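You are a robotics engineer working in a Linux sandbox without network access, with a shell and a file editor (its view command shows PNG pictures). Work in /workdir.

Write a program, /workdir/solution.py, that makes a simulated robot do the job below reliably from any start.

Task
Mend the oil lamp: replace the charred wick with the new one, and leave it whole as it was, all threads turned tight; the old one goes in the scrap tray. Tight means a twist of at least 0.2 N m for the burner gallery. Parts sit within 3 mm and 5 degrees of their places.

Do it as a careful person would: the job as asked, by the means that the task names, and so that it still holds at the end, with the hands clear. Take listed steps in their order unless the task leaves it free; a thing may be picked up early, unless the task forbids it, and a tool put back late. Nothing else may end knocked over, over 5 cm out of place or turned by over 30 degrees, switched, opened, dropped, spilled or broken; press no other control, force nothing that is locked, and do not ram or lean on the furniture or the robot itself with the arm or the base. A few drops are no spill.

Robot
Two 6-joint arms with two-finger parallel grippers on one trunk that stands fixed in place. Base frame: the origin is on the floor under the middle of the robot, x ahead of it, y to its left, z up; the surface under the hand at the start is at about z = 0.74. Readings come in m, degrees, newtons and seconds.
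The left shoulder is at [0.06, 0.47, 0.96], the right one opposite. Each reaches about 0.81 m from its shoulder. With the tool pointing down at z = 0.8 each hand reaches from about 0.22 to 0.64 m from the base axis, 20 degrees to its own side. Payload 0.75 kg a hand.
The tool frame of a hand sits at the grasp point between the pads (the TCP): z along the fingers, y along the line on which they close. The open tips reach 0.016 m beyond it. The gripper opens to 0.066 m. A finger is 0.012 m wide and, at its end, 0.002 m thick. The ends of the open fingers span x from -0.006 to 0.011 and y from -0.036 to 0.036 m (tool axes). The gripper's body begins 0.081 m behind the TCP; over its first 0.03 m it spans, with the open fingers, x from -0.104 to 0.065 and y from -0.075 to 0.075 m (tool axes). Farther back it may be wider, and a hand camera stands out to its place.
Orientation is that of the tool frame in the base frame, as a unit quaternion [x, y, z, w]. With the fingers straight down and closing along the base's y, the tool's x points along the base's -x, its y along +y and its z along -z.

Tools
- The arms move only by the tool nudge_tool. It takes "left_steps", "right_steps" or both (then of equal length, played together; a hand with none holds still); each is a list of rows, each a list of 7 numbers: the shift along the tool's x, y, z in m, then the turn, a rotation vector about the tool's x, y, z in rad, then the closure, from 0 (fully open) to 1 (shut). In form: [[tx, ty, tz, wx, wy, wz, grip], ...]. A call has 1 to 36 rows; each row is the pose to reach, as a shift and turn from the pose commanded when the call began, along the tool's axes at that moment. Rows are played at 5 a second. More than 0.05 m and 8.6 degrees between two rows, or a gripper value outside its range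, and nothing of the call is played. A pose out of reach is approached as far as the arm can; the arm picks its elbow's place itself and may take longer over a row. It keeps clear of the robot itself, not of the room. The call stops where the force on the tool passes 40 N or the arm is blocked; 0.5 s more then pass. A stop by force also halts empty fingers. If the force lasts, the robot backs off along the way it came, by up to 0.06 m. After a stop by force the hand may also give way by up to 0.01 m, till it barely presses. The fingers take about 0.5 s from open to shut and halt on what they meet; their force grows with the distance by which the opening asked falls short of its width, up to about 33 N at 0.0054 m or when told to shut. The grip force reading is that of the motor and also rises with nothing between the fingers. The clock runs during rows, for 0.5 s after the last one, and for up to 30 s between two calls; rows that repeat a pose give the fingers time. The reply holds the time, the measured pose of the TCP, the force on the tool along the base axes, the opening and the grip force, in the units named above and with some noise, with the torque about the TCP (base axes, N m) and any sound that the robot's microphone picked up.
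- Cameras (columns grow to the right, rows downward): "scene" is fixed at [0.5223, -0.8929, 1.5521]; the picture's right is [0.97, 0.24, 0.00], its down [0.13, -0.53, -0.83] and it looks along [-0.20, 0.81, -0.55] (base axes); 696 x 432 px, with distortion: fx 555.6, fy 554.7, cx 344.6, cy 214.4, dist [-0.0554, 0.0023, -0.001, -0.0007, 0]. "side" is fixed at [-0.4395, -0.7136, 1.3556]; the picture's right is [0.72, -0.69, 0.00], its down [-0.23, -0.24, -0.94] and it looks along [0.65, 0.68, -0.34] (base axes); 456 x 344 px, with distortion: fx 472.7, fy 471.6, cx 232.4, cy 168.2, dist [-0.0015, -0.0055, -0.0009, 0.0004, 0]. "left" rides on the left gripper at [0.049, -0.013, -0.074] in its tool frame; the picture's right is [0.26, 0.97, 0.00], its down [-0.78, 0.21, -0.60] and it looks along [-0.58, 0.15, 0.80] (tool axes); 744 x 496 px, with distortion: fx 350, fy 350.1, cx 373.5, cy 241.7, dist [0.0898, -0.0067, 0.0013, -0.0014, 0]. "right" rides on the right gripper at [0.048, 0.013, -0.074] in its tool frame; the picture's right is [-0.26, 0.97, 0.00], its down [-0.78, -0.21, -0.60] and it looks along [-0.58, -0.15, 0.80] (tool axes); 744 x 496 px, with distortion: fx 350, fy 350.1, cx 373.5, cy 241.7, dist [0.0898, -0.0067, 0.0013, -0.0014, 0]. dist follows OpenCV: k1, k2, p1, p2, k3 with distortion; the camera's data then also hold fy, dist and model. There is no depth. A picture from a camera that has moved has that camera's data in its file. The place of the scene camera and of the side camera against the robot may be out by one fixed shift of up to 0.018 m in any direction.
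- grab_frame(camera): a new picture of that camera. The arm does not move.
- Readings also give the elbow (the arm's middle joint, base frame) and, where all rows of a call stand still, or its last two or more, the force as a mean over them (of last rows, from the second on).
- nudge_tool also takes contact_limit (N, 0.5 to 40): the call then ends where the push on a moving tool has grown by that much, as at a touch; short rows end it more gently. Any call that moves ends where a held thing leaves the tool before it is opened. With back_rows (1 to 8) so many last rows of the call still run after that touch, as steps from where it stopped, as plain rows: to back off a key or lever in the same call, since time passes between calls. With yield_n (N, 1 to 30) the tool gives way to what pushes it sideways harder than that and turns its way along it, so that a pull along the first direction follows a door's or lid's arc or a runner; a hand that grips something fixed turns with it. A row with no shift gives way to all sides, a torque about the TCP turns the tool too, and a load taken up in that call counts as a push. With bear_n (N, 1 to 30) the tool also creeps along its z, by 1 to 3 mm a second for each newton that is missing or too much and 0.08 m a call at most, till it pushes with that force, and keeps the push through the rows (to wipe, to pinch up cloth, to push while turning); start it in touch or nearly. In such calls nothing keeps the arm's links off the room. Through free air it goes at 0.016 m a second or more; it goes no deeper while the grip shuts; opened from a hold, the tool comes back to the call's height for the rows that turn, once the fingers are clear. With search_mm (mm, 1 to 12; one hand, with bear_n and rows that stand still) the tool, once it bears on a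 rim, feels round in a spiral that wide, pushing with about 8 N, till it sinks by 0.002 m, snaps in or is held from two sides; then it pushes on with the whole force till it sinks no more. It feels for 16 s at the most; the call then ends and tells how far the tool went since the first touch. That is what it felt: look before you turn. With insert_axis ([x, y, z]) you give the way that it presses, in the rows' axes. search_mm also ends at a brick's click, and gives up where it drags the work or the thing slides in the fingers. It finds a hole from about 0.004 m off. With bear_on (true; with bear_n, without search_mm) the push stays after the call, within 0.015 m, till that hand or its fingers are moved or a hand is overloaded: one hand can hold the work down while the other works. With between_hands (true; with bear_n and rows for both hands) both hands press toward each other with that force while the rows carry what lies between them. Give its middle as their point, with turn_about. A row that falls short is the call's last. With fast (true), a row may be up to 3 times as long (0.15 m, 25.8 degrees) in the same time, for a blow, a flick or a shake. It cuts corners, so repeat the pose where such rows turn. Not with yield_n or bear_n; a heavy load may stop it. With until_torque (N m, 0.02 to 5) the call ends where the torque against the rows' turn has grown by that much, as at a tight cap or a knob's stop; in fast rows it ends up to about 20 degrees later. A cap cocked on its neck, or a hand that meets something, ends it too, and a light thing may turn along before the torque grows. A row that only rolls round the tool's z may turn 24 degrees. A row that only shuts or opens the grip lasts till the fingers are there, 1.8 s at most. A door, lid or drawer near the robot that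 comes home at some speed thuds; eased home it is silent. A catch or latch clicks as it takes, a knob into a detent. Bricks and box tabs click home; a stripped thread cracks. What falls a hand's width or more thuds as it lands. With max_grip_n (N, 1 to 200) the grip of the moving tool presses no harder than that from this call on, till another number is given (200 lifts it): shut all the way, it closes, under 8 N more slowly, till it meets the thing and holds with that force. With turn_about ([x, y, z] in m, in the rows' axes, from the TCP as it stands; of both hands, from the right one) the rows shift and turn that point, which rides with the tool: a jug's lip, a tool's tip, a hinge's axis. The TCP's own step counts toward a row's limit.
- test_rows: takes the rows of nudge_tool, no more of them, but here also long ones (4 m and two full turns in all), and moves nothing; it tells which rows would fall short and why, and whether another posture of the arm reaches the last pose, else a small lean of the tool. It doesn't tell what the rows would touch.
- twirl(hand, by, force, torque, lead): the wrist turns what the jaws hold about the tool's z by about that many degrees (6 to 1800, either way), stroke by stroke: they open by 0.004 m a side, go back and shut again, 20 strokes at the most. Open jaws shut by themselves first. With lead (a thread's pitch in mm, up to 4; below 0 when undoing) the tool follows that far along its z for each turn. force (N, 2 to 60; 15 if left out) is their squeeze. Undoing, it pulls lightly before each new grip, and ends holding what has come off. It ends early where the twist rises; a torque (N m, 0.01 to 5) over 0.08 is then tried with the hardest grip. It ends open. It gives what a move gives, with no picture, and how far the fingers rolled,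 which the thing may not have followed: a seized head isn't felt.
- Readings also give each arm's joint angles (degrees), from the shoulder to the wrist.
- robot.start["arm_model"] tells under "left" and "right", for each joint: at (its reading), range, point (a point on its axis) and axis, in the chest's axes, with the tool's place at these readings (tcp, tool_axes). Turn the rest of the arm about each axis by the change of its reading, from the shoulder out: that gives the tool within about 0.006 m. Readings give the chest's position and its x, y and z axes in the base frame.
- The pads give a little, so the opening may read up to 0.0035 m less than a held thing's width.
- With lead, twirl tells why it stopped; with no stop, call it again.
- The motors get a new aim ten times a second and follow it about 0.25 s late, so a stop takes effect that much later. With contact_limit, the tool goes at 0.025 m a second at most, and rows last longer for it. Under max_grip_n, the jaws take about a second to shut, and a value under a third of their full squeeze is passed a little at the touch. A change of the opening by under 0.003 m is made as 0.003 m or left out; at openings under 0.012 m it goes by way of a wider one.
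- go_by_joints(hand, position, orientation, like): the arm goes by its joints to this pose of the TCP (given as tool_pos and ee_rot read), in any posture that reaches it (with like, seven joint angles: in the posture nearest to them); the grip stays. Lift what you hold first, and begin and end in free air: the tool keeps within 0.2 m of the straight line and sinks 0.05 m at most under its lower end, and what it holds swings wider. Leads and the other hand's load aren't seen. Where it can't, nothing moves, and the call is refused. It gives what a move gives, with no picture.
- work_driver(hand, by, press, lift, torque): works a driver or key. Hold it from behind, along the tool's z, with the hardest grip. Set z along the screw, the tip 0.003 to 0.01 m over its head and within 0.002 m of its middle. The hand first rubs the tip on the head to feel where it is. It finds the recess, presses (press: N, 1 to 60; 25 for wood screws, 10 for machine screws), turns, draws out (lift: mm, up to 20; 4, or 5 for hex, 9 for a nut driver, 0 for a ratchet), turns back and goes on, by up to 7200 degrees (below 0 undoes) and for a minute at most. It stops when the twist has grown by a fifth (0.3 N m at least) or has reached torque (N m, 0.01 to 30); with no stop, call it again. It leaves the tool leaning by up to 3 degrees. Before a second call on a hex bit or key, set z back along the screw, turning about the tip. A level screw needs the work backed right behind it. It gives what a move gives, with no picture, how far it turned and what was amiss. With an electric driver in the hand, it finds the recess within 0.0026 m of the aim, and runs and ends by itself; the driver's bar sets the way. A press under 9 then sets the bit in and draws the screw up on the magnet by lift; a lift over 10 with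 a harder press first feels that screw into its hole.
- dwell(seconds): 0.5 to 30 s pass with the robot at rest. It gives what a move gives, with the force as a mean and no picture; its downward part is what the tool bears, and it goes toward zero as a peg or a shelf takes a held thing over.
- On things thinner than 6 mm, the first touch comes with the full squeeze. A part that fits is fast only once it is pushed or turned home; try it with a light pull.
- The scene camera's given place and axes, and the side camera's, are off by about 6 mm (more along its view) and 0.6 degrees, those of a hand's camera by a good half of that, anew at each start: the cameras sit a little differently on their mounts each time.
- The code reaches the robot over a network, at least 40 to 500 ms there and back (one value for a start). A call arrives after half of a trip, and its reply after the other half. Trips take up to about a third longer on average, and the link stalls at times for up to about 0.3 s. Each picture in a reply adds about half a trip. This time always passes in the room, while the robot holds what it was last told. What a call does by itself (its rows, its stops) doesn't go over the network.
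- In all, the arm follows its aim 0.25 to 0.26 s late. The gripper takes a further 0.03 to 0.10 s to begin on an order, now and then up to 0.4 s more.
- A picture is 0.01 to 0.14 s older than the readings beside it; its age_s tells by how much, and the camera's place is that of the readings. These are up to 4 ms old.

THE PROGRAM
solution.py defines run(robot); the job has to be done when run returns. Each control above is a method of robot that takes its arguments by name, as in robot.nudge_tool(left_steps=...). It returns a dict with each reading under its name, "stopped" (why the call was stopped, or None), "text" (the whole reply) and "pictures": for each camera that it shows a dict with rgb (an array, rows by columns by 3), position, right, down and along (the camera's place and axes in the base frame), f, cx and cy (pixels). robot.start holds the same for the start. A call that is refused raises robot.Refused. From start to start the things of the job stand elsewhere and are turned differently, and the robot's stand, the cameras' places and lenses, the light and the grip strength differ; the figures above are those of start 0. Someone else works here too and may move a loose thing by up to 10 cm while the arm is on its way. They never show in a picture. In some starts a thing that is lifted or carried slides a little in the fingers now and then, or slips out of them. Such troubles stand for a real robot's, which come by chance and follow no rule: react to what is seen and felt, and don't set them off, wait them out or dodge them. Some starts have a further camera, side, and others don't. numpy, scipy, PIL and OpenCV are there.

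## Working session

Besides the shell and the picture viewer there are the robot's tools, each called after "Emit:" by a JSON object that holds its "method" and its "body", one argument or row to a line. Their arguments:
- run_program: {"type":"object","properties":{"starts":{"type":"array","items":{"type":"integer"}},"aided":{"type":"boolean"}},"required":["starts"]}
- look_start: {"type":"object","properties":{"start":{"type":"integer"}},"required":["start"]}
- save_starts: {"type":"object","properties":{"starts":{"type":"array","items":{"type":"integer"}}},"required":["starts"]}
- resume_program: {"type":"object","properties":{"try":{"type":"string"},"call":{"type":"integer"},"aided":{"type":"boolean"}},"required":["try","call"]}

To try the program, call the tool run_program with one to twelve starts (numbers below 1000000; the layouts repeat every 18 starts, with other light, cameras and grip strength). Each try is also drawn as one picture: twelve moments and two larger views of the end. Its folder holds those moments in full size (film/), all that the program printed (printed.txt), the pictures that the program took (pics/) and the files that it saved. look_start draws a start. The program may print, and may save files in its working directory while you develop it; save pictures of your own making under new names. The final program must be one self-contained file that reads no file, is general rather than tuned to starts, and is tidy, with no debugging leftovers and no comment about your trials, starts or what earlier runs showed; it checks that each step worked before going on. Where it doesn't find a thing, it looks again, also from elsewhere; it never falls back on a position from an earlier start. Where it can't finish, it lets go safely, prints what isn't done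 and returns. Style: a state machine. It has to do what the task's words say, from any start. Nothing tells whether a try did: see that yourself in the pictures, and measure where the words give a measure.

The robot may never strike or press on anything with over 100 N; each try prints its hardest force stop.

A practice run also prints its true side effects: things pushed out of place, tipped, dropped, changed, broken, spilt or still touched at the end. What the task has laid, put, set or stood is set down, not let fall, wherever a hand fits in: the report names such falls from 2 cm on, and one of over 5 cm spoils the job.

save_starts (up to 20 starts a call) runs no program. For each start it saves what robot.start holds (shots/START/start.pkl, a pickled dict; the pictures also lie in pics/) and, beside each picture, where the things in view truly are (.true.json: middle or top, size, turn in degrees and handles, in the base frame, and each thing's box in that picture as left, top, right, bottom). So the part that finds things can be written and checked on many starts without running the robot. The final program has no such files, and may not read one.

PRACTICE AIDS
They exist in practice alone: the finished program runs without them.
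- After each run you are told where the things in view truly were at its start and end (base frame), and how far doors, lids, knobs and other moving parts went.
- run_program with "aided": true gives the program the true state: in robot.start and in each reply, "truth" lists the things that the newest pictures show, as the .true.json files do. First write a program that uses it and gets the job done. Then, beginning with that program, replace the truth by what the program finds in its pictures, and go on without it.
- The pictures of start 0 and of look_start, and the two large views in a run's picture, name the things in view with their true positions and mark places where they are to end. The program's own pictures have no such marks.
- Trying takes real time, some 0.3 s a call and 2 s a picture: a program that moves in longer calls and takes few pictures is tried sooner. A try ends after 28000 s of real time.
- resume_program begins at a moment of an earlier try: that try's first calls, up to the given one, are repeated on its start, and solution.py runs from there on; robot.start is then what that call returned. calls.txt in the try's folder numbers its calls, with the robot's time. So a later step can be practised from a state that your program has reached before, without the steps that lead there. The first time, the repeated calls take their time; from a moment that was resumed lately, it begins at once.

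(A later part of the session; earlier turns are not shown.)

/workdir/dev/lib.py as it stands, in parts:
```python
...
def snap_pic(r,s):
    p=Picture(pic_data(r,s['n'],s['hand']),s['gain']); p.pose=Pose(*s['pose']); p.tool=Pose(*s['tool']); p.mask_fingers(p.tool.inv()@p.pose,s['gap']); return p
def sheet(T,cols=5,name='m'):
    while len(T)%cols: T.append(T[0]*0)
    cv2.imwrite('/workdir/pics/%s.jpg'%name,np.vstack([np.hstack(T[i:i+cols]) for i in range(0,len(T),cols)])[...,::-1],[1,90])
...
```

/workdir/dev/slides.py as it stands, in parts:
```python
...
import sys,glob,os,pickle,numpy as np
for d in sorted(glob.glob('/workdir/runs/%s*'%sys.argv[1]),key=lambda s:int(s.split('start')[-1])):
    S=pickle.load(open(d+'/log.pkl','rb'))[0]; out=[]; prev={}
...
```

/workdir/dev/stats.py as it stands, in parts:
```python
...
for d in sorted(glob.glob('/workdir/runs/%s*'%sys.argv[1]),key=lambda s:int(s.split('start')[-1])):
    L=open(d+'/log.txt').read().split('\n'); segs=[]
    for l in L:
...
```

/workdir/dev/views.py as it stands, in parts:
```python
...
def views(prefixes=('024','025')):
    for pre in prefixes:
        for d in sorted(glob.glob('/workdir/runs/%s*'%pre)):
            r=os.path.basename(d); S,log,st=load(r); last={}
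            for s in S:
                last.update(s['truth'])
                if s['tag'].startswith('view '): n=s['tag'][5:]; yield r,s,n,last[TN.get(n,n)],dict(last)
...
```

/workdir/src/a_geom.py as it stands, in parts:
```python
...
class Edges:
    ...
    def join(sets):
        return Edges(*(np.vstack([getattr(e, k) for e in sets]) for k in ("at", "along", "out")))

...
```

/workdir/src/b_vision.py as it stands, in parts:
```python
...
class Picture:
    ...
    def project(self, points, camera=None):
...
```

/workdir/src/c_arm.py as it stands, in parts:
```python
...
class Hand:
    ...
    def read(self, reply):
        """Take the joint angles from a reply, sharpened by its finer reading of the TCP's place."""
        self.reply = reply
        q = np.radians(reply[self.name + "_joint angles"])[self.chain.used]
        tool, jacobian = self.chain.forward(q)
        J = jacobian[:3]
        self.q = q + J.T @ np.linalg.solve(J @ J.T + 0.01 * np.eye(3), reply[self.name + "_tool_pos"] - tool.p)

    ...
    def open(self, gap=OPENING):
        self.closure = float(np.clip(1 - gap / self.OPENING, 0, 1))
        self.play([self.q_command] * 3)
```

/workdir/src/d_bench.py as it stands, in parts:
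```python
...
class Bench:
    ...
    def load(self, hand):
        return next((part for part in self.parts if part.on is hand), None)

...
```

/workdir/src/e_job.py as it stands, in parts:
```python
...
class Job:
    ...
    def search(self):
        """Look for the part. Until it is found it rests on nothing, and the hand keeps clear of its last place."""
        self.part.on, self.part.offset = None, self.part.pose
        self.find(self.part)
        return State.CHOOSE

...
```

Emit:
{"method": "run_program", "body": {
  "starts": [33,34,35,36,37,38,39,40,41,42],
  "aided": true
}}

```text
start 33: the program ran to its end; ended at 724 s after 391 calls; force stops 0; side effects: none; picture: runs/027_start33/film.png
truly, at the start (base frame, m): new wick middle [0.359, -0.021, 0.772], turned -134.0 degrees; wick tube middle [0.36, 0.125, 0.862], turned -90.0 degrees; flame spreader middle [0.36, 0.125, 0.882], turned -90.0 degrees; lamp chimney middle [0.36, 0.125, 0.926], turned -90.0 degrees; burner gallery middle [0.36, 0.125, 0.856], turned -90.0 degrees; charred wick middle [0.36, 0.125, 0.864], turned -90.0 degrees; lamp scrap top [0.39, -0.125, 0.756], turned -90.0 degrees; scrap tray middle [0.39, -0.125, 0.761], turned -90.0 degrees; oil lamp middle [0.36, 0.125, 0.816], turned -90.0 degrees; parts board middle [0.32, 0.125, 0.746], turned -90.0 degrees; leaflet middle [0.587, 0.146, 0.873], turned -90.0 degrees
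truly, at the end (base frame, m): new wick middle [0.36, 0.126, 0.864], turned -156.0 degrees; wick tube middle [0.361, 0.126, 0.862], turned -91.0 degrees; flame spreader middle [0.36, 0.126, 0.882], turned -92.0 degrees; lamp chimney middle [0.36, 0.125, 0.926], turned -91.0 degrees; burner gallery middle [0.36, 0.126, 0.856], turned 34.0 degrees; charred wick middle [0.395, -0.125, 0.776], turned -101.0 degrees; lamp scrap top [0.39, -0.125, 0.756], turned -90.0 degrees; oil lamp middle [0.36, 0.126, 0.816], turned -91.0 degrees; parts board middle [0.32, 0.125, 0.746], turned -90.0 degrees; scrap tray middle [0.39, -0.125, 0.761], turned -90.0 degrees
DROPPED chimney call 30
set_down: the left arm was stopped: the held thing left the tool
calls 391 time 724.4 cpu 39

start 34: the program ran to its end; ended at 391 s after 182 calls; force stops 0; side effects: none; picture: runs/027_start34/film.png
truly, at the start (base frame, m): new wick middle [0.34, -0.051, 0.772], turned 127.0 degrees; wick tube middle [0.41, 0.075, 0.862], turned -90.0 degrees; flame spreader middle [0.41, 0.075, 0.882], turned -90.0 degrees; lamp chimney middle [0.41, 0.075, 0.926], turned -90.0 degrees; burner gallery middle [0.41, 0.075, 0.856], turned -90.0 degrees; charred wick middle [0.41, 0.075, 0.864], turned -90.0 degrees; lamp scrap top [0.443, -0.128, 0.756], turned 97.0 degrees; oil lamp middle [0.41, 0.075, 0.816], turned -90.0 degrees; scrap tray middle [0.443, -0.128, 0.761], turned 97.0 degrees; parts board middle [0.37, 0.075, 0.746], turned -90.0 degrees; leaflet middle [0.643, 0.063, 0.873], turned -88.0 degrees
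truly, at the end (base frame, m): new wick middle [0.34, -0.051, 0.772], turned 127.0 degrees; wick tube middle [0.41, 0.077, 0.862], turned -89.0 degrees; flame spreader middle [0.451, 0.148, 0.764], turned 123.0 degrees; lamp chimney middle [0.458, 0.192, 0.822], turned -76.0 degrees; burner gallery middle [0.353, 0.253, 0.768], turned -10.0 degrees; charred wick middle [0.41, 0.077, 0.864], turned -90.0 degrees; lamp scrap top [0.443, -0.128, 0.756], turned 97.0 degrees
DROPPED burner gallery call 88
lift: the left arm was stopped: the held thing left the tool
DROPPED flame spreader call 136
lift: the left arm was stopped: the held thing left the tool
choose: neither hand can take the flame spreader
choose: neither hand can take the flame spreader
choose: neither hand can take the flame spreader
choose: neither hand can take the flame spreader
not done: the charred wick is not in its place
not done: the new wick is not in its place
not done: the flame spreader is not in its place
not done: the burner gallery is not in its place
not done: the chimney is not in its place
calls 182 time 390.6 cpu 71

start 35: the program ran to its end; ended at 688 s after 291 calls; force stops 3, the hardest at 54 N; side effects: lamp gallery on the floor; lamp font was pushed out of place; picture: runs/027_start35/film.png
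truly, at the start (base frame, m): new wick middle [0.391, 0.026, 0.772], turned 16.0 degrees; wick tube middle [0.41, 0.175, 0.862], turned -90.0 degrees; flame spreader middle [0.41, 0.175, 0.882], turned -90.0 degrees; lamp chimney middle [0.41, 0.175, 0.926], turned -90.0 degrees; burner gallery middle [0.41, 0.175, 0.856], turned -90.0 degrees; charred wick middle [0.41, 0.175, 0.864], turned -90.0 degrees; lamp scrap top [0.44, -0.075, 0.756], turned -90.0 degrees; scrap tray middle [0.44, -0.075, 0.761], turned -90.0 degrees; oil lamp middle [0.41, 0.175, 0.816], turned -90.0 degrees; parts board middle [0.37, 0.175, 0.746], turned -90.0 degrees
truly, at the end (base frame, m): 
DROPPED chimney call 32
lift: the left arm was stopped: the held thing left the tool
DROPPED burner gallery call 117
set_down: the left arm was stopped: the held thing left the tool
the burner gallery is hard to make out in the fingers
the burner gallery is hard to make out in the fingers
grasp: the burner gallery is not where it was
grasp: the burner gallery is not where it was
grasp: the burner gallery is not where it was
the burner gallery is hard to make out in the fingers
the burner gallery is hard to make out in the fingers
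set_down: the left arm was stopped: stopped in row 4 (left hand): the force on the tool passed its limit at 54 N (the readings are from after the stop); the commanded pose is now the measured one
the burner gallery is hard to make out in the fingers
set_down: the left arm was stopped: stopped in row 6 (left hand): the force on the tool passed its limit at 40 N (the readings are from after the stop); the commanded pose is now the measured one
the burner gallery is hard to make out in the fingers
lift: the burner gallery sticks in the lamp
recover: the left arm was stopped: stopped in row 16 (left hand): the arm was blocked; the commanded pose is now the measured one
set_down: the left arm was stopped: stopped in row 9 (left hand): the arm was blocked; the commanded pose is now the measured one
set_down: the left arm was stopped: stopped in row 8 (left hand): the arm was blocked; the commanded pose is now the measured one
set_down: the left arm was stopped: stopped in row 16 (left hand): the force on the tool passed its limit at 54 N (the readings are from after the stop); the commanded pose is now the measured one
recover: the left arm was stopped: stopped in row 5 (left hand): the held thing left the tool; the commanded pose is now the measured one
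grasp: the burner gallery is not where it was
not done: the charred wick is not in its place
not done: the new wick is not in its place
not done: the burner gallery is not tight
not done: the chimney is not in its place
calls 291 time 687.7 cpu 127

start 36: the program ran to its end; ended at 1757 s after 430 calls; force stops 0; side effects: none; picture: runs/027_start36/film.png
truly, at the start (base frame, m): new wick middle [0.366, 0.013, 0.772], turned 107.0 degrees; wick tube middle [0.36, 0.125, 0.862], turned -90.0 degrees; flame spreader middle [0.36, 0.125, 0.882], turned -90.0 degrees; lamp chimney middle [0.36, 0.125, 0.926], turned -90.0 degrees; burner gallery middle [0.36, 0.125, 0.856], turned -90.0 degrees; charred wick middle [0.36, 0.125, 0.864], turned -90.0 degrees; lamp scrap top [0.39, -0.125, 0.756], turned -90.0 degrees; oil lamp middle [0.36, 0.125, 0.816], turned -90.0 degrees; scrap tray middle [0.39, -0.125, 0.761], turned -90.0 degrees; parts board middle [0.32, 0.125, 0.746], turned -90.0 degrees; leaflet middle [0.589, 0.157, 0.873], turned -89.0 degrees
truly, at the end (base frame, m): new wick middle [0.366, 0.013, 0.772], turned 107.0 degrees; wick tube middle [0.36, 0.125, 0.862], turned -90.0 degrees; flame spreader middle [0.478, 0.3, 0.763], turned -86.0 degrees; lamp chimney middle [0.408, 0.244, 0.822], turned 103.0 degrees; burner gallery middle [0.302, 0.304, 0.768], turned -3.0 degrees; charred wick middle [0.36, 0.126, 0.864], turned -90.0 degrees; lamp scrap top [0.39, -0.125, 0.756], turned -90.0 degrees; oil lamp middle [0.36, 0.125, 0.816], turned -90.0 degrees; parts board middle [0.32, 0.125, 0.746], turned -90.0 degrees; scrap tray middle [0.39, -0.125, 0.761], turned -90.0 degrees
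DROPPED chimney call 33
set_down: the left arm was stopped: the held thing left the tool
DROPPED chimney call 90
set_down: the left arm was stopped: the held thing left the tool
DROPPED flame spreader call 203
lift: the left arm was stopped: the held thing left the tool
search: the flame spreader is not found
search: the flame spreader is not found
grasp: the flame spreader is not where it was
grasp: the flame spreader is not where it was
choose: neither hand can take the flame spreader
search: the flame spreader is not found
search: the flame spreader is not found
not done: the charred wick is not in its place
not done: the new wick is not in its place
not done: the flame spreader is not in its place
not done: the burner gallery is not in its place
not done: the chimney is not in its place
calls 430 time 1756.9 cpu 933

start 37: the program ran to its end; ended at 868 s after 489 calls; force stops 0; side effects: none; picture: runs/027_start37/film.png
truly, at the start (base frame, m): new wick middle [0.387, -0.025, 0.772], turned -8.0 degrees; wick tube middle [0.36, 0.125, 0.862], turned -90.0 degrees; flame spreader middle [0.36, 0.125, 0.882], turned -90.0 degrees; lamp chimney middle [0.36, 0.125, 0.926], turned -90.0 degrees; burner gallery middle [0.36, 0.125, 0.856], turned -90.0 degrees; charred wick middle [0.36, 0.125, 0.864], turned -90.0 degrees; lamp scrap top [0.39, -0.125, 0.756], turned -90.0 degrees; oil lamp middle [0.36, 0.125, 0.816], turned -90.0 degrees; parts board middle [0.32, 0.125, 0.746], turned -90.0 degrees; scrap tray middle [0.39, -0.125, 0.761], turned -90.0 degrees; leaflet middle [0.589, 0.104, 0.873], turned -88.0 degrees
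truly, at the end (base frame, m): new wick middle [0.357, 0.128, 0.864], turned 12.0 degrees; wick tube middle [0.356, 0.128, 0.862], turned -18.0 degrees; flame spreader middle [0.357, 0.127, 0.882], turned -93.0 degrees; lamp chimney middle [0.357, 0.126, 0.926], turned -102.0 degrees; burner gallery middle [0.357, 0.127, 0.856], turned 32.0 degrees; charred wick middle [0.39, -0.126, 0.776], turned -87.0 degrees; lamp scrap top [0.39, -0.125, 0.756], turned -90.0 degrees; oil lamp middle [0.357, 0.127, 0.816], turned -93.0 degrees; parts board middle [0.32, 0.125, 0.746], turned -90.0 degrees; scrap tray middle [0.39, -0.125, 0.761], turned -90.0 degrees
DROPPED chimney call 32
lift: the left arm was stopped: the held thing left the tool
DROPPED flame spreader call 146
lift: the left arm was stopped: the held thing left the tool
DROPPED chimney call 441
insert: the left arm was stopped: the held thing left the tool
calls 489 time 868.4 cpu 66

start 38: the program ran to its end; ended at 862 s after 449 calls; force stops 0; side effects: none; picture: runs/027_start38/film.png
truly, at the start (base frame, m): new wick middle [0.287, -0.009, 0.772], turned -116.0 degrees; wick tube middle [0.36, 0.125, 0.862], turned -90.0 degrees; flame spreader middle [0.36, 0.125, 0.882], turned -90.0 degrees; lamp chimney middle [0.36, 0.125, 0.926], turned -90.0 degrees; burner gallery middle [0.36, 0.125, 0.856], turned -90.0 degrees; charred wick middle [0.36, 0.125, 0.864], turned -90.0 degrees; lamp scrap top [0.39, -0.125, 0.756], turned -90.0 degrees; oil lamp middle [0.36, 0.125, 0.816], turned -90.0 degrees; scrap tray middle [0.39, -0.125, 0.761], turned -90.0 degrees; parts board middle [0.32, 0.125, 0.746], turned -90.0 degrees; leaflet middle [0.595, 0.06, 0.873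], turned -89.0 degrees
truly, at the end (base frame, m): new wick middle [0.358, 0.125, 0.864], turned -102.0 degrees; wick tube middle [0.357, 0.125, 0.862], turned -117.0 degrees; flame spreader middle [0.358, 0.125, 0.882], turned -135.0 degrees; lamp chimney middle [0.359, 0.125, 0.926], turned -93.0 degrees; burner gallery middle [0.358, 0.125, 0.856], turned 33.0 degrees; charred wick middle [0.394, -0.125, 0.776], turned -116.0 degrees; lamp scrap top [0.39, -0.125, 0.756], turned -90.0 degrees; oil lamp middle [0.358, 0.125, 0.816], turned -90.0 degrees; scrap tray middle [0.39, -0.125, 0.761], turned -90.0 degrees; parts board middle [0.32, 0.125, 0.746], turned -90.0 degrees
DROPPED flame spreader call 118
set_down: the left arm was stopped: the held thing left the tool
DROPPED wick tube call 171
lift: the left arm was stopped: the held thing left the tool
calls 449 time 861.4 cpu 57

start 39: the program ran to its end; ended at 591 s after 332 calls; force stops 0; side effects: none; picture: runs/027_start39/film.png
truly, at the start (base frame, m): new wick middle [0.318, 0.002, 0.772], turned 93.0 degrees; wick tube middle [0.36, 0.125, 0.862], turned -90.0 degrees; flame spreader middle [0.36, 0.125, 0.882], turned -90.0 degrees; lamp chimney middle [0.36, 0.125, 0.926], turned -90.0 degrees; burner gallery middle [0.36, 0.125, 0.856], turned -90.0 degrees; charred wick middle [0.36, 0.125, 0.864], turned -90.0 degrees; lamp scrap top [0.355, -0.096, 0.756], turned 178.0 degrees; scrap tray middle [0.355, -0.096, 0.761], turned 178.0 degrees; oil lamp middle [0.36, 0.125, 0.816], turned -90.0 degrees; parts board middle [0.32, 0.125, 0.746], turned -90.0 degrees; leaflet middle [0.597, 0.102, 0.873], turned -88.0 degrees
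truly, at the end (base frame, m): new wick middle [0.36, 0.125, 0.864], turned 105.0 degrees; wick tube middle [0.36, 0.126, 0.862], turned -88.0 degrees; flame spreader middle [0.36, 0.125, 0.882], turned -90.0 degrees; lamp chimney middle [0.41, 0.242, 0.822], turned -75.0 degrees; burner gallery middle [0.331, 0.221, 0.768], turned -32.0 degrees; charred wick middle [0.354, -0.101, 0.776], turned -104.0 degrees; lamp scrap top [0.355, -0.096, 0.756], turned 178.0 degrees; oil lamp middle [0.36, 0.125, 0.816], turned -90.0 degrees; parts board middle [0.32, 0.125, 0.746], turned -90.0 degrees
DROPPED burner gallery call 298
insert: the left arm was stopped: the held thing left the tool
choose: neither hand can take the burner gallery
choose: neither hand can take the burner gallery
choose: neither hand can take the burner gallery
choose: neither hand can take the burner gallery
not done: the burner gallery is not in its place
not done: the chimney is not in its place
calls 332 time 590.8 cpu 53

start 40: the program ran to its end; ended at 827 s after 470 calls; force stops 0; side effects: none; picture: runs/027_start40/film.png
truly, at the start (base frame, m): new wick middle [0.392, 0.012, 0.772], turned -46.0 degrees; wick tube middle [0.46, 0.125, 0.862], turned -90.0 degrees; flame spreader middle [0.46, 0.125, 0.882], turned -90.0 degrees; lamp chimney middle [0.46, 0.125, 0.926], turned -90.0 degrees; burner gallery middle [0.46, 0.125, 0.856], turned -90.0 degrees; charred wick middle [0.46, 0.125, 0.864], turned -90.0 degrees; lamp scrap top [0.409, -0.086, 0.756], turned -171.0 degrees; scrap tray middle [0.409, -0.086, 0.761], turned -171.0 degrees; oil lamp middle [0.46, 0.125, 0.816], turned -90.0 degrees; parts board middle [0.42, 0.125, 0.746],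 turned -90.0 degrees
truly, at the end (base frame, m): new wick middle [0.46, 0.126, 0.864], turned -19.0 degrees; wick tube middle [0.46, 0.126, 0.862], turned -101.0 degrees; flame spreader middle [0.46, 0.126, 0.882], turned -80.0 degrees; lamp chimney middle [0.459, 0.127, 0.926], turned -72.0 degrees; burner gallery middle [0.459, 0.126, 0.856], turned -67.0 degrees; charred wick middle [0.41, -0.086, 0.776], turned -99.0 degrees; lamp scrap top [0.409, -0.086, 0.756], turned -171.0 degrees; oil lamp middle [0.459, 0.126, 0.816], turned -90.0 degrees
DROPPED chimney call 35
set_down: the left arm was stopped: the held thing left the tool
DROPPED burner gallery call 119
lift: the left arm was stopped: the held thing left the tool
DROPPED wick tube call 283
insert: the left arm was stopped: the held thing left the tool
calls 470 time 827.3 cpu 67

start 41: the program ran to its end; ended at 762 s after 393 calls; force stops 0; side effects: none; picture: runs/027_start41/film.png
truly, at the start (base frame, m): new wick middle [0.338, 0.0, 0.772], turned -61.0 degrees; wick tube middle [0.36, 0.125, 0.862], turned -90.0 degrees; flame spreader middle [0.36, 0.125, 0.882], turned -90.0 degrees; lamp chimney middle [0.36, 0.125, 0.926], turned -90.0 degrees; burner gallery middle [0.36, 0.125, 0.856], turned -90.0 degrees; charred wick middle [0.36, 0.125, 0.864], turned -90.0 degrees; lamp scrap top [0.39, -0.125, 0.756], turned -90.0 degrees; oil lamp middle [0.36, 0.125, 0.816], turned -90.0 degrees; scrap tray middle [0.39, -0.125, 0.761], turned -90.0 degrees; parts board middle [0.32, 0.125, 0.746], turned -90.0 degrees; leaflet middle [0.593, 0.027, 0.873], turned -92.0 degrees
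truly, at the end (base frame, m): new wick middle [0.359, 0.126, 0.864], turned -66.0 degrees; wick tube middle [0.359, 0.125, 0.862], turned -89.0 degrees; flame spreader middle [0.36, 0.125, 0.882], turned -92.0 degrees; lamp chimney middle [0.359, 0.125, 0.926], turned -91.0 degrees; burner gallery middle [0.359, 0.125, 0.856], turned -53.0 degrees; charred wick middle [0.395, -0.124, 0.776], turned -102.0 degrees; lamp scrap top [0.39, -0.125, 0.756], turned -90.0 degrees; oil lamp middle [0.359, 0.125, 0.816], turned -90.0 degrees; parts board middle [0.32, 0.125, 0.746], turned -90.0 degrees; scrap tray middle [0.39, -0.125, 0.761], turned -90.0 degrees
DROPPED new wick call 191
insert: the left arm was stopped: the held thing left the tool
calls 393 time 761.5 cpu 40

start 42: the program crashed; ended at 80 s after 37 calls; force stops 0; side effects: none; picture: runs/027_start42/film.png
truly, at the start (base frame, m): new wick middle [0.333, -0.087, 0.772], turned -158.0 degrees; wick tube middle [0.41, 0.025, 0.862], turned -90.0 degrees; flame spreader middle [0.41, 0.025, 0.882], turned -90.0 degrees; lamp chimney middle [0.41, 0.025, 0.926], turned -90.0 degrees; burner gallery middle [0.41, 0.025, 0.856], turned -90.0 degrees; charred wick middle [0.41, 0.025, 0.864], turned -90.0 degrees; lamp scrap top [0.347, -0.216, 0.756], turned -18.0 degrees; scrap tray middle [0.347, -0.216, 0.761], turned -18.0 degrees; oil lamp middle [0.41, 0.025, 0.816], turned -90.0 degrees; parts board middle [0.37, 0.025, 0.746], turned -90.0 degrees; leaflet middle [0.64, 0.089, 0.873], turned -92.0 degrees
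truly, at the end (base frame, m): new wick middle [0.333, -0.087, 0.772], turned -158.0 degrees; wick tube middle [0.41, 0.025, 0.862], turned -90.0 degrees; flame spreader middle [0.41, 0.025, 0.882], turned -90.0 degrees; lamp chimney middle [0.398, 0.034, 0.93], turned -91.0 degrees; burner gallery middle [0.41, 0.025, 0.856], turned -90.0 degrees; charred wick middle [0.41, 0.025, 0.864], turned -90.0 degrees; lamp scrap top [0.347, -0.216, 0.756], turned -18.0 degrees; oil lamp middle [0.41, 0.025, 0.816], turned -90.0 degrees; parts board middle [0.37, 0.025, 0.746], turned -90.0 degrees; leaflet middle [0.64, 0.089, 0.873], turned -92.0 degrees; scrap tray middle [0.347, -0.216, 0.761], turned -18.0 degrees
calls 37 time 79.2 cpu 12
Traceback (most recent call last):
  File "solution.py", line 1902, in run
    try: JOB=Job(SPY); JOB.run()
                       ~~~~~~~^^
  File "solution.py", line 1360, in run
    state = getattr(self, state.name.lower())()
  File "solution.py", line 1854, in g
    try: return f(self)
                ~^^^^^^
  File "solution.py", line 1703, in set_down
    self.travel(pose.raised(25 * MM))
    ~~~~~~~~~~~^^^^^^^^^^^^^^^^^^^^^^
  File "solution.py", line 1375, in travel
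    self.hand.move(*way)
    ~~~~~~~~~~~~~~^^^^^^
  File "solution.py", line 881, in move
    self.follow(poses, **options)
    ~~~~~~~~~~~^^^^^^^^^^^^^^^^^^
  File "solution.py", line 1848, in g
    r=f(self,*a,**k); after(self,r,*a,**k); return r
  File "solution.py", line 859, in follow
    if not self.play(commands[1:] + commands[-1:] * hold):
           ~~~~~~~~~^^^^^^^^^^^^^^^^^^^^^^^^^^^^^^^^^^^^^
  File "solution.py", line 1939, in _dropping
    h.command,h.q_command=g,q; lift=h.chain.inverse(g.raised(0.03),q); h.closure=c
                                    ~~~~~~~~~~~~~~~^^^^^^^^^^^^^^^^^^
  File "solution.py", line 691, in inverse
    tool, jacobian = self.forward(q)
                     ~~~~~~~~~~~~^^^
  File "solution.py", line 679, in forward
    tool, axes, points = self.links(q)
                         ~~~~~~~~~~^^^
  File "solution.py", line 670, in links
    for axis, point, angle in zip(self.axes, self.points, q - self.rest):
                                                          ~~^~~~~~~~~~~
TypeError: unsupported operand type(s) for -: 'NoneType' and 'float'
```

```bash
cd /workdir; W=230 dev/lg 027_start35 112 175 | grep -v ' cal ok\| go z' | awk '/fit/{n++; if(n>2) next} !/fit/{n=0} {print}' | head -70
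```

```text
112 261 fit burner gallery q 0.71 d [0.38 0.73 1.92] axis [-0.49 -0.06] rel lamp [1.33 -0.26 163.89] in tool [0.25 -0.22 19.83] err [0.33 -0.26 -0.11] tilt 0
112 261 fit burner gallery q 0.70 d [0.42 0.73 1.90] axis [-0.59 -0.04] rel lamp [1.37 -0.26 163.86] in tool [0.21 -0.19 19.86] err [0.37 -0.26 -0.14] tilt 0
112 261 == set_down burner gallery left lean 0 -> mat
114 266 [nudge_tool] None ['heard: thud']
115 268 [nudge_tool] None ['heard: thud']
117 273 DROPPED burner gallery foot at [-11.52 37.09 209.43]
117 273 !! Trouble('the left arm was stopped: the held thing left the tool')
118 273 WHERE [('new wick', 391, 26, 772, 0), ('wick tube', 410, 175, 862, 0), ('flame spreader', 409, 176, 882, 0), ('lamp chimney', 458, 292, 822, 0), ('burner gallery', 1543, -1592, 29, 89), ('charred wick', 410, 175, 864, 0), 
118 273 == recover burner gallery left lean 0 -> mat
122 280 == search burner gallery left lean 0 -> mat
124 283 locate burner gallery best q 0.62 mid [400.38 172.93 858.03] tilt 9 true [1995.00 -793.00 29.00] 89
124 283 spot burner gallery True [398.28 173.71 843.19]
124 283 == choose left lean 0 -> mat
124 283 == grasp burner gallery left lean 0 -> mat
126 288 fit burner gallery q 0.46 d [-1.79 -5.05 2.18] axis [8.42 -1.53] rel lamp [-7.82 1.17 93.37] 
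133 302 lower -> False
134 304 shut gap 37.1 grip 31.9 W [0.14 -0.52 3.71 0.08 0.05 0.03]
134 304 == lift burner gallery left lean 0 -> mat
138 312 twist -29 roll 0.9 z 182.4 W [1.00 -1.20 -1.80 0.00 -0.02 0.02] gap 37.1 True
139 312 fit burner gallery q 0.23 d [-1.00 -0.68 1.66] axis [8.16 -1.18] rel lamp [-8.54 -0.41 165.24] in tool [0.18 -1.27 17.84] 
139 312 fit burner gallery q 0.30 d [1.20 -2.44 -6.02] axis [6.19 -1.88] rel lamp [-6.34 -2.17 157.56] in tool [-3.63 -0.71 25.06] 
139 312 == set_down burner gallery left lean 0 -> mat
141 321 fit burner gallery q 0.23 d [1.93 -0.06 0.98] axis [0.39 -0.13] rel lamp [-52.93 179.28 25.19] in tool [-2.15 -0.77 18.35] 
141 321 fit burner gallery q 0.30 d [4.63 -0.86 -1.72] axis [-0.98 0.87] rel lamp [-50.22 178.49 22.49] in tool [-4.38 -2.52 21.03] 
146 332 lower -> True
151 339 fit burner gallery q 0.36 d [5.26 0.66 0.16] axis [0.05 -0.00] rel lamp [-48.97 179.71 0.16] 
151 339 == search burner gallery left lean 0 -> mat
153 343 locate burner gallery best q 0.56 None true [1995.00 -793.00 29.00] 89
153 343 spot burner gallery False False
155 346 locate burner gallery best q 0.56 None true [1995.00 -793.00 29.00] 89
155 346 spot burner gallery False False
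157 351 locate burner gallery best q 0.47 None true [1995.00 -793.00 29.00] 89
157 351 spot burner gallery False False
159 357 locate burner gallery best q 0.63 mid [397.77 173.10 864.31] tilt 27 true [1995.00 -793.00 29.00] 89
159 357 spot burner gallery True [394.68 167.04 850.94]
159 357 == choose left lean 0 -> mat
159 357 == grasp burner gallery left lean 0 -> mat
161 366 fit burner gallery q 0.33 d [-5.09 9.04 2.81] axis [11.65 21.62] rel lamp [-15.00 8.68 101.75] 
161 366 locate burner gallery best q 0.54 None true [1995.00 -793.00 29.00] 89
161 366 spot burner gallery False False
161 366 !! Trouble('the burner gallery is not where it was')
162 366 WHERE []
162 366 == recover burner gallery left lean 0 -> mat
166 379 == search burner gallery left lean 0 -> mat
168 385 locate burner gallery best q 0.80 mid [415.51 169.70 868.25] tilt 29 true [1995.00 -793.00 29.00] 89
168 385 spot burner gallery True [415.24 177.02 855.16]
168 385 == choose left lean 0 -> mat
168 385 == grasp burner gallery left lean 0 -> mat
170 392 fit burner gallery q 0.29 d [-6.66 -1.87 -1.16] axis [0.82 -28.62] rel lamp [4.19 7.66 102.00] 
170 392 locate burner gallery best q 0.52 None true [1995.00 -793.00 29.00] 89
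170 392 spot burner gallery False False
170 392 !! Trouble('the burner gallery is not where it was')
171 392 WHERE []
171 392 == recover burner gallery left lean 0 -> mat
175 405 == search burner gallery left lean 0 -> mat
```

```bash
cd /workdir; cat > dev/rec.py <<'EOF'
"""rec.py RUNPREFIX [n]: what followed each trouble, compactly"""
import sys,glob,os,re
N=int(sys.argv[2]) if len(sys.argv)>2 else 14
for d in sorted(glob.glob('/workdir/runs/%s*'%sys.argv[1]),key=lambda s:int(s.split('start')[-1])):
    L=[re.sub(r' +',' ',l).replace('[ ','[').strip() for l in open(d+'/log.txt')]; left=0; print('#',os.path.basename(d)); out=[]; name=''
    for i,l in enumerate(L):
        w=l.split()
        if ' == ' in l and w[3]!='choose': name=' '.join(w[4:w.index('lean')-1])
        if ' !! ' in l: left=N; out.append('\n%s !! %s'%(w[0],l.split('!! ')[1][9:70]))
        elif left>0:
            if 'WHERE' in l:
                m=re.search(r"\('(lamp )?%s', (.*?)\)"%name,l); out.append('true(%s)'%(m and m[2]))
            elif ' locate ' in l: out.append('loc%s'%re.sub(r'\.\d\d(?=[ \]])(?<!q 0\.\d\d)','',l.split('best q')[1].split(' true')[0]).replace('None','-')); left-=0.5
            elif ' == ' in l and w[3] not in('choose','recover'): out.append('|%s %s %s%s'%(w[3],name.split()[-1][:4] if name else '',w[w.index('lean')-1][0],w[w.index('lean')+1])); left-=2
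            elif ' fit ' in l and ' fit ' not in L[i+1]:
                j=i
                while ' fit ' in L[j-1]: j-=1
                out.append('q%.2f'%max(float(re.search(r' q (\S+)',x)[1]) for x in L[j:i+1]))
            elif 'shut gap' in l: out.append('gap'+w[4])
    print(*out)
EOF
for s in 33 34 36 37 38 39 40 41; do python3 dev/rec.py 027_start$s 12; done | cut -c1-520
```

```text
# 027_start33

30 !! the left arm was stopped: the held thing left the tool') true(391, 205, 822, 0) |search chim l0 loc 0 mid [393 203 822] tilt 0 |grasp gall l0 q0.92 gap55.8 |unscrew gall l0 gap55.3 gap56.0 gap55.1 |lift gall l0 q0.76 |set_down gall l0 q0.76 q0.74 |grasp spre l0
# 027_start34

88 !! the left arm was stopped: the held thing left the tool') true(409, 76, 860, 0) |search gall l0 loc 0 mid [409 80 856] tilt 0 |grasp gall l0 q0.76 gap55.8 |lift gall l0 q0.70 |set_down gall l0 q0.79 q0.82 |grasp spre l0 q0.82 gap29.9 |lift spre l0 
136 !! the left arm was stopped: the held thing left the tool') true(451, 148, 764, 74) |search spre l0 loc 0 mid [449 153 763] tilt 74 
143 !! neither hand can take the flame spreader') true(451, 148, 764, 74) |search spre l0 loc 0 - loc 0 - loc 0 - loc 0 mid [449 153 763] tilt 75 
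156 !! neither hand can take the flame spreader') true(451, 148, 764, 74) |search spre l0 loc 0 mid [449 152 763] tilt 75 
163 !! neither hand can take the flame spreader') true(451, 148, 764, 74) |search spre l0 loc 0 - loc 0 - loc 0 - loc 0 mid [450 153 762] tilt 74 
176 !! neither hand can take the flame spreader') true(451, 148, 764, 74) |finish spre l0
# 027_start36

33 !! the left arm was stopped: the held thing left the tool') true(247, 311, 778, 97) |search chim l0 loc 0 - loc 0 - loc 0 - loc 0 - loc 0 - loc 0 - loc 0 - loc 0 - loc 0 - loc 0 - loc 0 - loc 0 - loc 0 - loc 0 - loc 0 - loc 0 - loc 0 mid [251 315 776] tilt 98 |grasp chim l53 
90 !! the left arm was stopped: the held thing left the tool') true(260, 317, 778, 97) |search chim l53 loc 0 mid [264 319 778] tilt 96 |grasp chim l53 q0.69 gap37.4 |lift chim l53 q0.75 |set_down chim l53 q0.65 q0.82 |grasp gall l0 q0.87 gap55.8 |unscrew gall l0 
203 !! the left arm was stopped: the held thing left the tool') true(478, 300, 763, 135) |search spre l0 loc 0 - loc 0 - loc 0 - loc 0 - loc 0 - loc 0 - loc 0 - loc 0 - loc 0 - loc 0 - loc 0 - loc 0 - loc 0 - loc 0 - loc 0 - loc 0 - loc 0 - loc 0 - 
244 !! the flame spreader is not found') true(478, 300, 763, 135) |search spre l0 loc 0 - loc 0 - loc 0 - loc 0 - loc 0 - loc 0 - loc 0 - loc 0 - loc 0 - loc 0 - loc 0 - loc 0 - loc 0 - loc 0 - loc 0 - loc 0 - loc 0 - loc 0 - 
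285 !! the flame spreader is not found') true(478, 300, 763, 135) |search spre l0 loc 0 - loc 0 - loc 0 - loc 0 - loc 0 - loc 0 - loc 0 mid [347 134 887] tilt 28 |grasp spre l0 q0.32 loc 0 - 
306 !! the flame spreader is not where it was') true(478, 300, 763, 135) |search spre l0 loc 0 mid [357 140 885] tilt 27 |grasp spre l0 q0.19 loc 0 - 
315 !! the flame spreader is not where it was') true(478, 300, 763, 135) |search spre l0 loc 0 - loc 0 - loc 0 - loc 0 - loc 0 - loc 0 - loc 0 - loc 0 - loc 0 - loc 0 - loc 0 mid [212 439 763] tilt 74 
342 !! neither hand can take the flame spreader') true(478, 300, 763, 135) |search spre l0 loc 0 - loc 0 - loc 0 - loc 0 - loc 0 - loc 0 - loc 0 - loc 0 - loc 0 - loc 0 - loc 0 - loc 0 - loc 0 - loc 0 - loc 0 - loc 0 - loc 0 - loc 0 - 
383 !! the flame spreader is not found') true(478, 300, 763, 135) |search spre l0 loc 0 - loc 0 - loc 0 - loc 0 - loc 0 - loc 0 - loc 0 - loc 0 - loc 0 - loc 0 - loc 0 - loc 0 - loc 0 - loc 0 - loc 0 - loc 0 - loc 0 - loc 0 - 
424 !! the flame spreader is not found') true(478, 300, 763, 135) |finish spre l0
# 027_start37

32 !! the left arm was stopped: the held thing left the tool') true(360, 125, 926, 0) |search chim l0 loc 0 mid [353 127 926] tilt 1 |grasp chim l0 q0.76 gap38.2 |lift chim l0 q0.76 |set_down chim l0 q0.80 q0.82 |grasp gall l0 q0.82 gap56.0 |unscrew gall l0 
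146 !! the left arm was stopped: the held thing left the tool') true(360, 125, 882, 0) |search spre l0 loc 0 mid [352 128 882] tilt 0 |grasp spre l0 q0.83 gap30.4 |lift spre l0 q0.91 |set_down spre l0 q0.81 q0.90 |grasp tube l0 q0.83 gap33.7 |loosen tube l0 
441 !! the left arm was stopped: the held thing left the tool') true(391, 216, 822, 0) |search chim l0 loc 0 mid [383 218 822] tilt 0 |grasp chim l0 q0.85 gap38.5 |lift chim l0 q0.81 |insert chim l0 q0.71 q0.75 q0.70 q0.74 |finish chim l0
# 027_start38

118 !! the left arm was stopped: the held thing left the tool') true(354, 124, 892, 34) |search spre l0 loc 0 mid [353 117 891] tilt 34 |grasp spre l0 q0.92 gap30.4 |lift spre l0 q0.84 |set_down spre l0 q0.92 q0.94 |grasp tube l0 q0.88 gap33.5 |loosen tube l0 
171 !! the left arm was stopped: the held thing left the tool') true(350, 119, 891, 38) |search tube l0 loc 0 mid [351 108 878] tilt 34 |grasp tube l0 q0.57 gap33.5 |lift tube l0 q0.76 |set_down tube l0 q0.78 q0.94 |grasp wick l36 q0.60 gap28.2 |lift wick l36
# 027_start39

298 !! the left arm was stopped: the held thing left the tool') true(331, 221, 768, 0) |search gall l0 loc 0 mid [330 224 766] tilt 0 
305 !! neither hand can take the burner gallery') true(331, 221, 768, 0) |search gall l0 loc 0 mid [330 224 766] tilt 0 
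312 !! neither hand can take the burner gallery') true(331, 221, 768, 0) |search gall l0 loc 0 mid [330 224 766] tilt 0 
319 !! neither hand can take the burner gallery') true(331, 221, 768, 0) |search gall l0 loc 0 mid [330 224 766] tilt 0 
326 !! neither hand can take the burner gallery') true(331, 221, 768, 0) |finish gall l0
# 027_start40

35 !! the left arm was stopped: the held thing left the tool') true(471, 108, 930, 20) |search chim l10 loc 0 mid [478 106 929] tilt 20 |grasp chim l36 q0.77 gap39.2 |lift chim l36 q0.76 |set_down chim l36 q0.77 q0.75 |grasp gall l0 q0.80 gap55.4 |unscrew gall l0 
119 !! the left arm was stopped: the held thing left the tool') true(460, 125, 860, 0) |search gall l0 loc 0 mid [465 124 857] tilt 0 |grasp gall l0 q0.87 gap55.1 |lift gall l0 q0.74 |set_down gall l0 q0.77 q0.79 |grasp spre l0 q0.82 gap30.2 |lift spre l0 
283 !! the left arm was stopped: the held thing left the tool') true(466, 263, 767, 0) |search tube l0 loc 0 mid [471 261 767] tilt 0 |grasp tube l28 q0.72 gap33.5 |lift tube l28 q0.83 |insert tube l28 q0.80 q0.83 q0.79 q0.69 |grasp spre l0 q0.93 gap30.2 |lift spre l0
# 027_start41

191 !! the left arm was stopped: the held thing left the tool') true(339, -2, 772, 0) |search wick l0 loc 0 mid [344 1 772] tilt 0 |grasp wick l0 q0.86 gap27.4 |lift wick l0 q0.76 |insert wick l0 q0.64 q0.64 q0.67 q0.75 |grasp tube l0 q0.88 gap33.6 |lift tube l0
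```

```bash
cd /workdir; cat dev/views.py; W=200 dev/lg 027_start36 36 76 | grep locate | cut -c1-70
```

```text
exec(open('/workdir/dev/lib.py').read())
TN={'chimney':'lamp chimney'}
def views(prefixes=('024','025')):
    for pre in prefixes:
        for d in sorted(glob.glob('/workdir/runs/%s*'%pre)):
            r=os.path.basename(d); S,log,st=load(r); last={}
            for s in S:
                last.update(s['truth'])
                if s['tag'].startswith('view '): n=s['tag'][5:]; yield r,s,n,last[TN.get(n,n)],dict(last)
class FakeHand: pass
def bench_for(s):
    b=Bench([]); 
    for t in [b.mat,b.lamp,b.tray]+b.parts:
        t.on=t.offset=None
    for t in [b.mat,b.lamp,b.tray]+b.parts:
        if t.name in s['things']:
            p,R,on=s['things'][t.name]; t.offset=Pose(p,R)
            if on in('lamp','mat','scrap tray'): t.put({'lamp':b.lamp,'mat':b.mat,'scrap tray':b.tray}[on],Pose(p,R))
    return b
def true_centre(s,t,L): return np.array(t['centre'])+s['things']['lamp'][0]-np.r_[L['oil lamp']['centre'][:2],MAT_Z]
 40 81 locate chimney best q 0.43 None true [247.00 311.00 778.00] 97
 42 109 locate chimney best q 0.43 None true [247.00 311.00 778.00] 97
 44 143 locate chimney best q 0.29 None true [247.00 311.00 778.00] 97
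 46 172 locate chimney best q 0.28 None true [247.00 311.00 778.00] 97
 48 202 locate chimney best q 0.35 None true [248.00 311.00 778.00] 97
 50 230 locate chimney best q 0.73 None true [248.00 312.00 778.00] 97
 52 265 locate chimney best q 0.35 None true [248.00 312.00 778.00] 97
 54 297 locate chimney best q 0.49 None true [248.00 312.00 777.00] 97
 56 331 locate chimney best q 0.86 None true [248.00 312.00 777.00] 97
 58 361 locate chimney best q 0.42 None true [248.00 312.00 777.00] 97
 60 397 locate chimney best q 0.29 None true [248.00 313.00 777.00] 96
 62 421 locate chimney best q 0.76 None true [248.00 313.00 777.00] 96
 64 455 locate chimney best q 0.44 None true [248.00 313.00 777.00] 96
 66 488 locate chimney best q 0.37 None true [248.00 313.00 777.00] 96
 68 521 locate chimney best q 0.77 None true [248.00 313.00 777.00] 96
 70 555 locate chimney best q 0.28 None true [248.00 313.00 777.00] 96
 72 590 locate chimney best q 0.61 mid [251.42 315.69 776.28] tilt 98 
```

```bash
cd /workdir; python3 - <<'EOF'
exec(open('/workdir/dev/views.py').read())
r='027_start36'; S,log,st=load(r); T=[]
for n in (40,42,50,56,62,68,72,54,64):
    s=[s for s in S if s['n']==n][-1]; p=snap_pic(r,s); im=(255*np.clip(p.rgb/255,0,1)**0.8).astype(np.uint8)
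    u,v=p.project(np.array([.251,.315,.777])); cv2.circle(im,(int(u),int(v)),5,(255,0,255),-1)
    im=cv2.resize(im[::-1,::-1],None,fx=0.66,fy=0.66,interpolation=cv2.INTER_AREA); cv2.putText(im,str(n),(3,14),0,0.5,(255,255,0)); T.append(im)
sheet(T,3)
EOF
```

```text
(no output)
```

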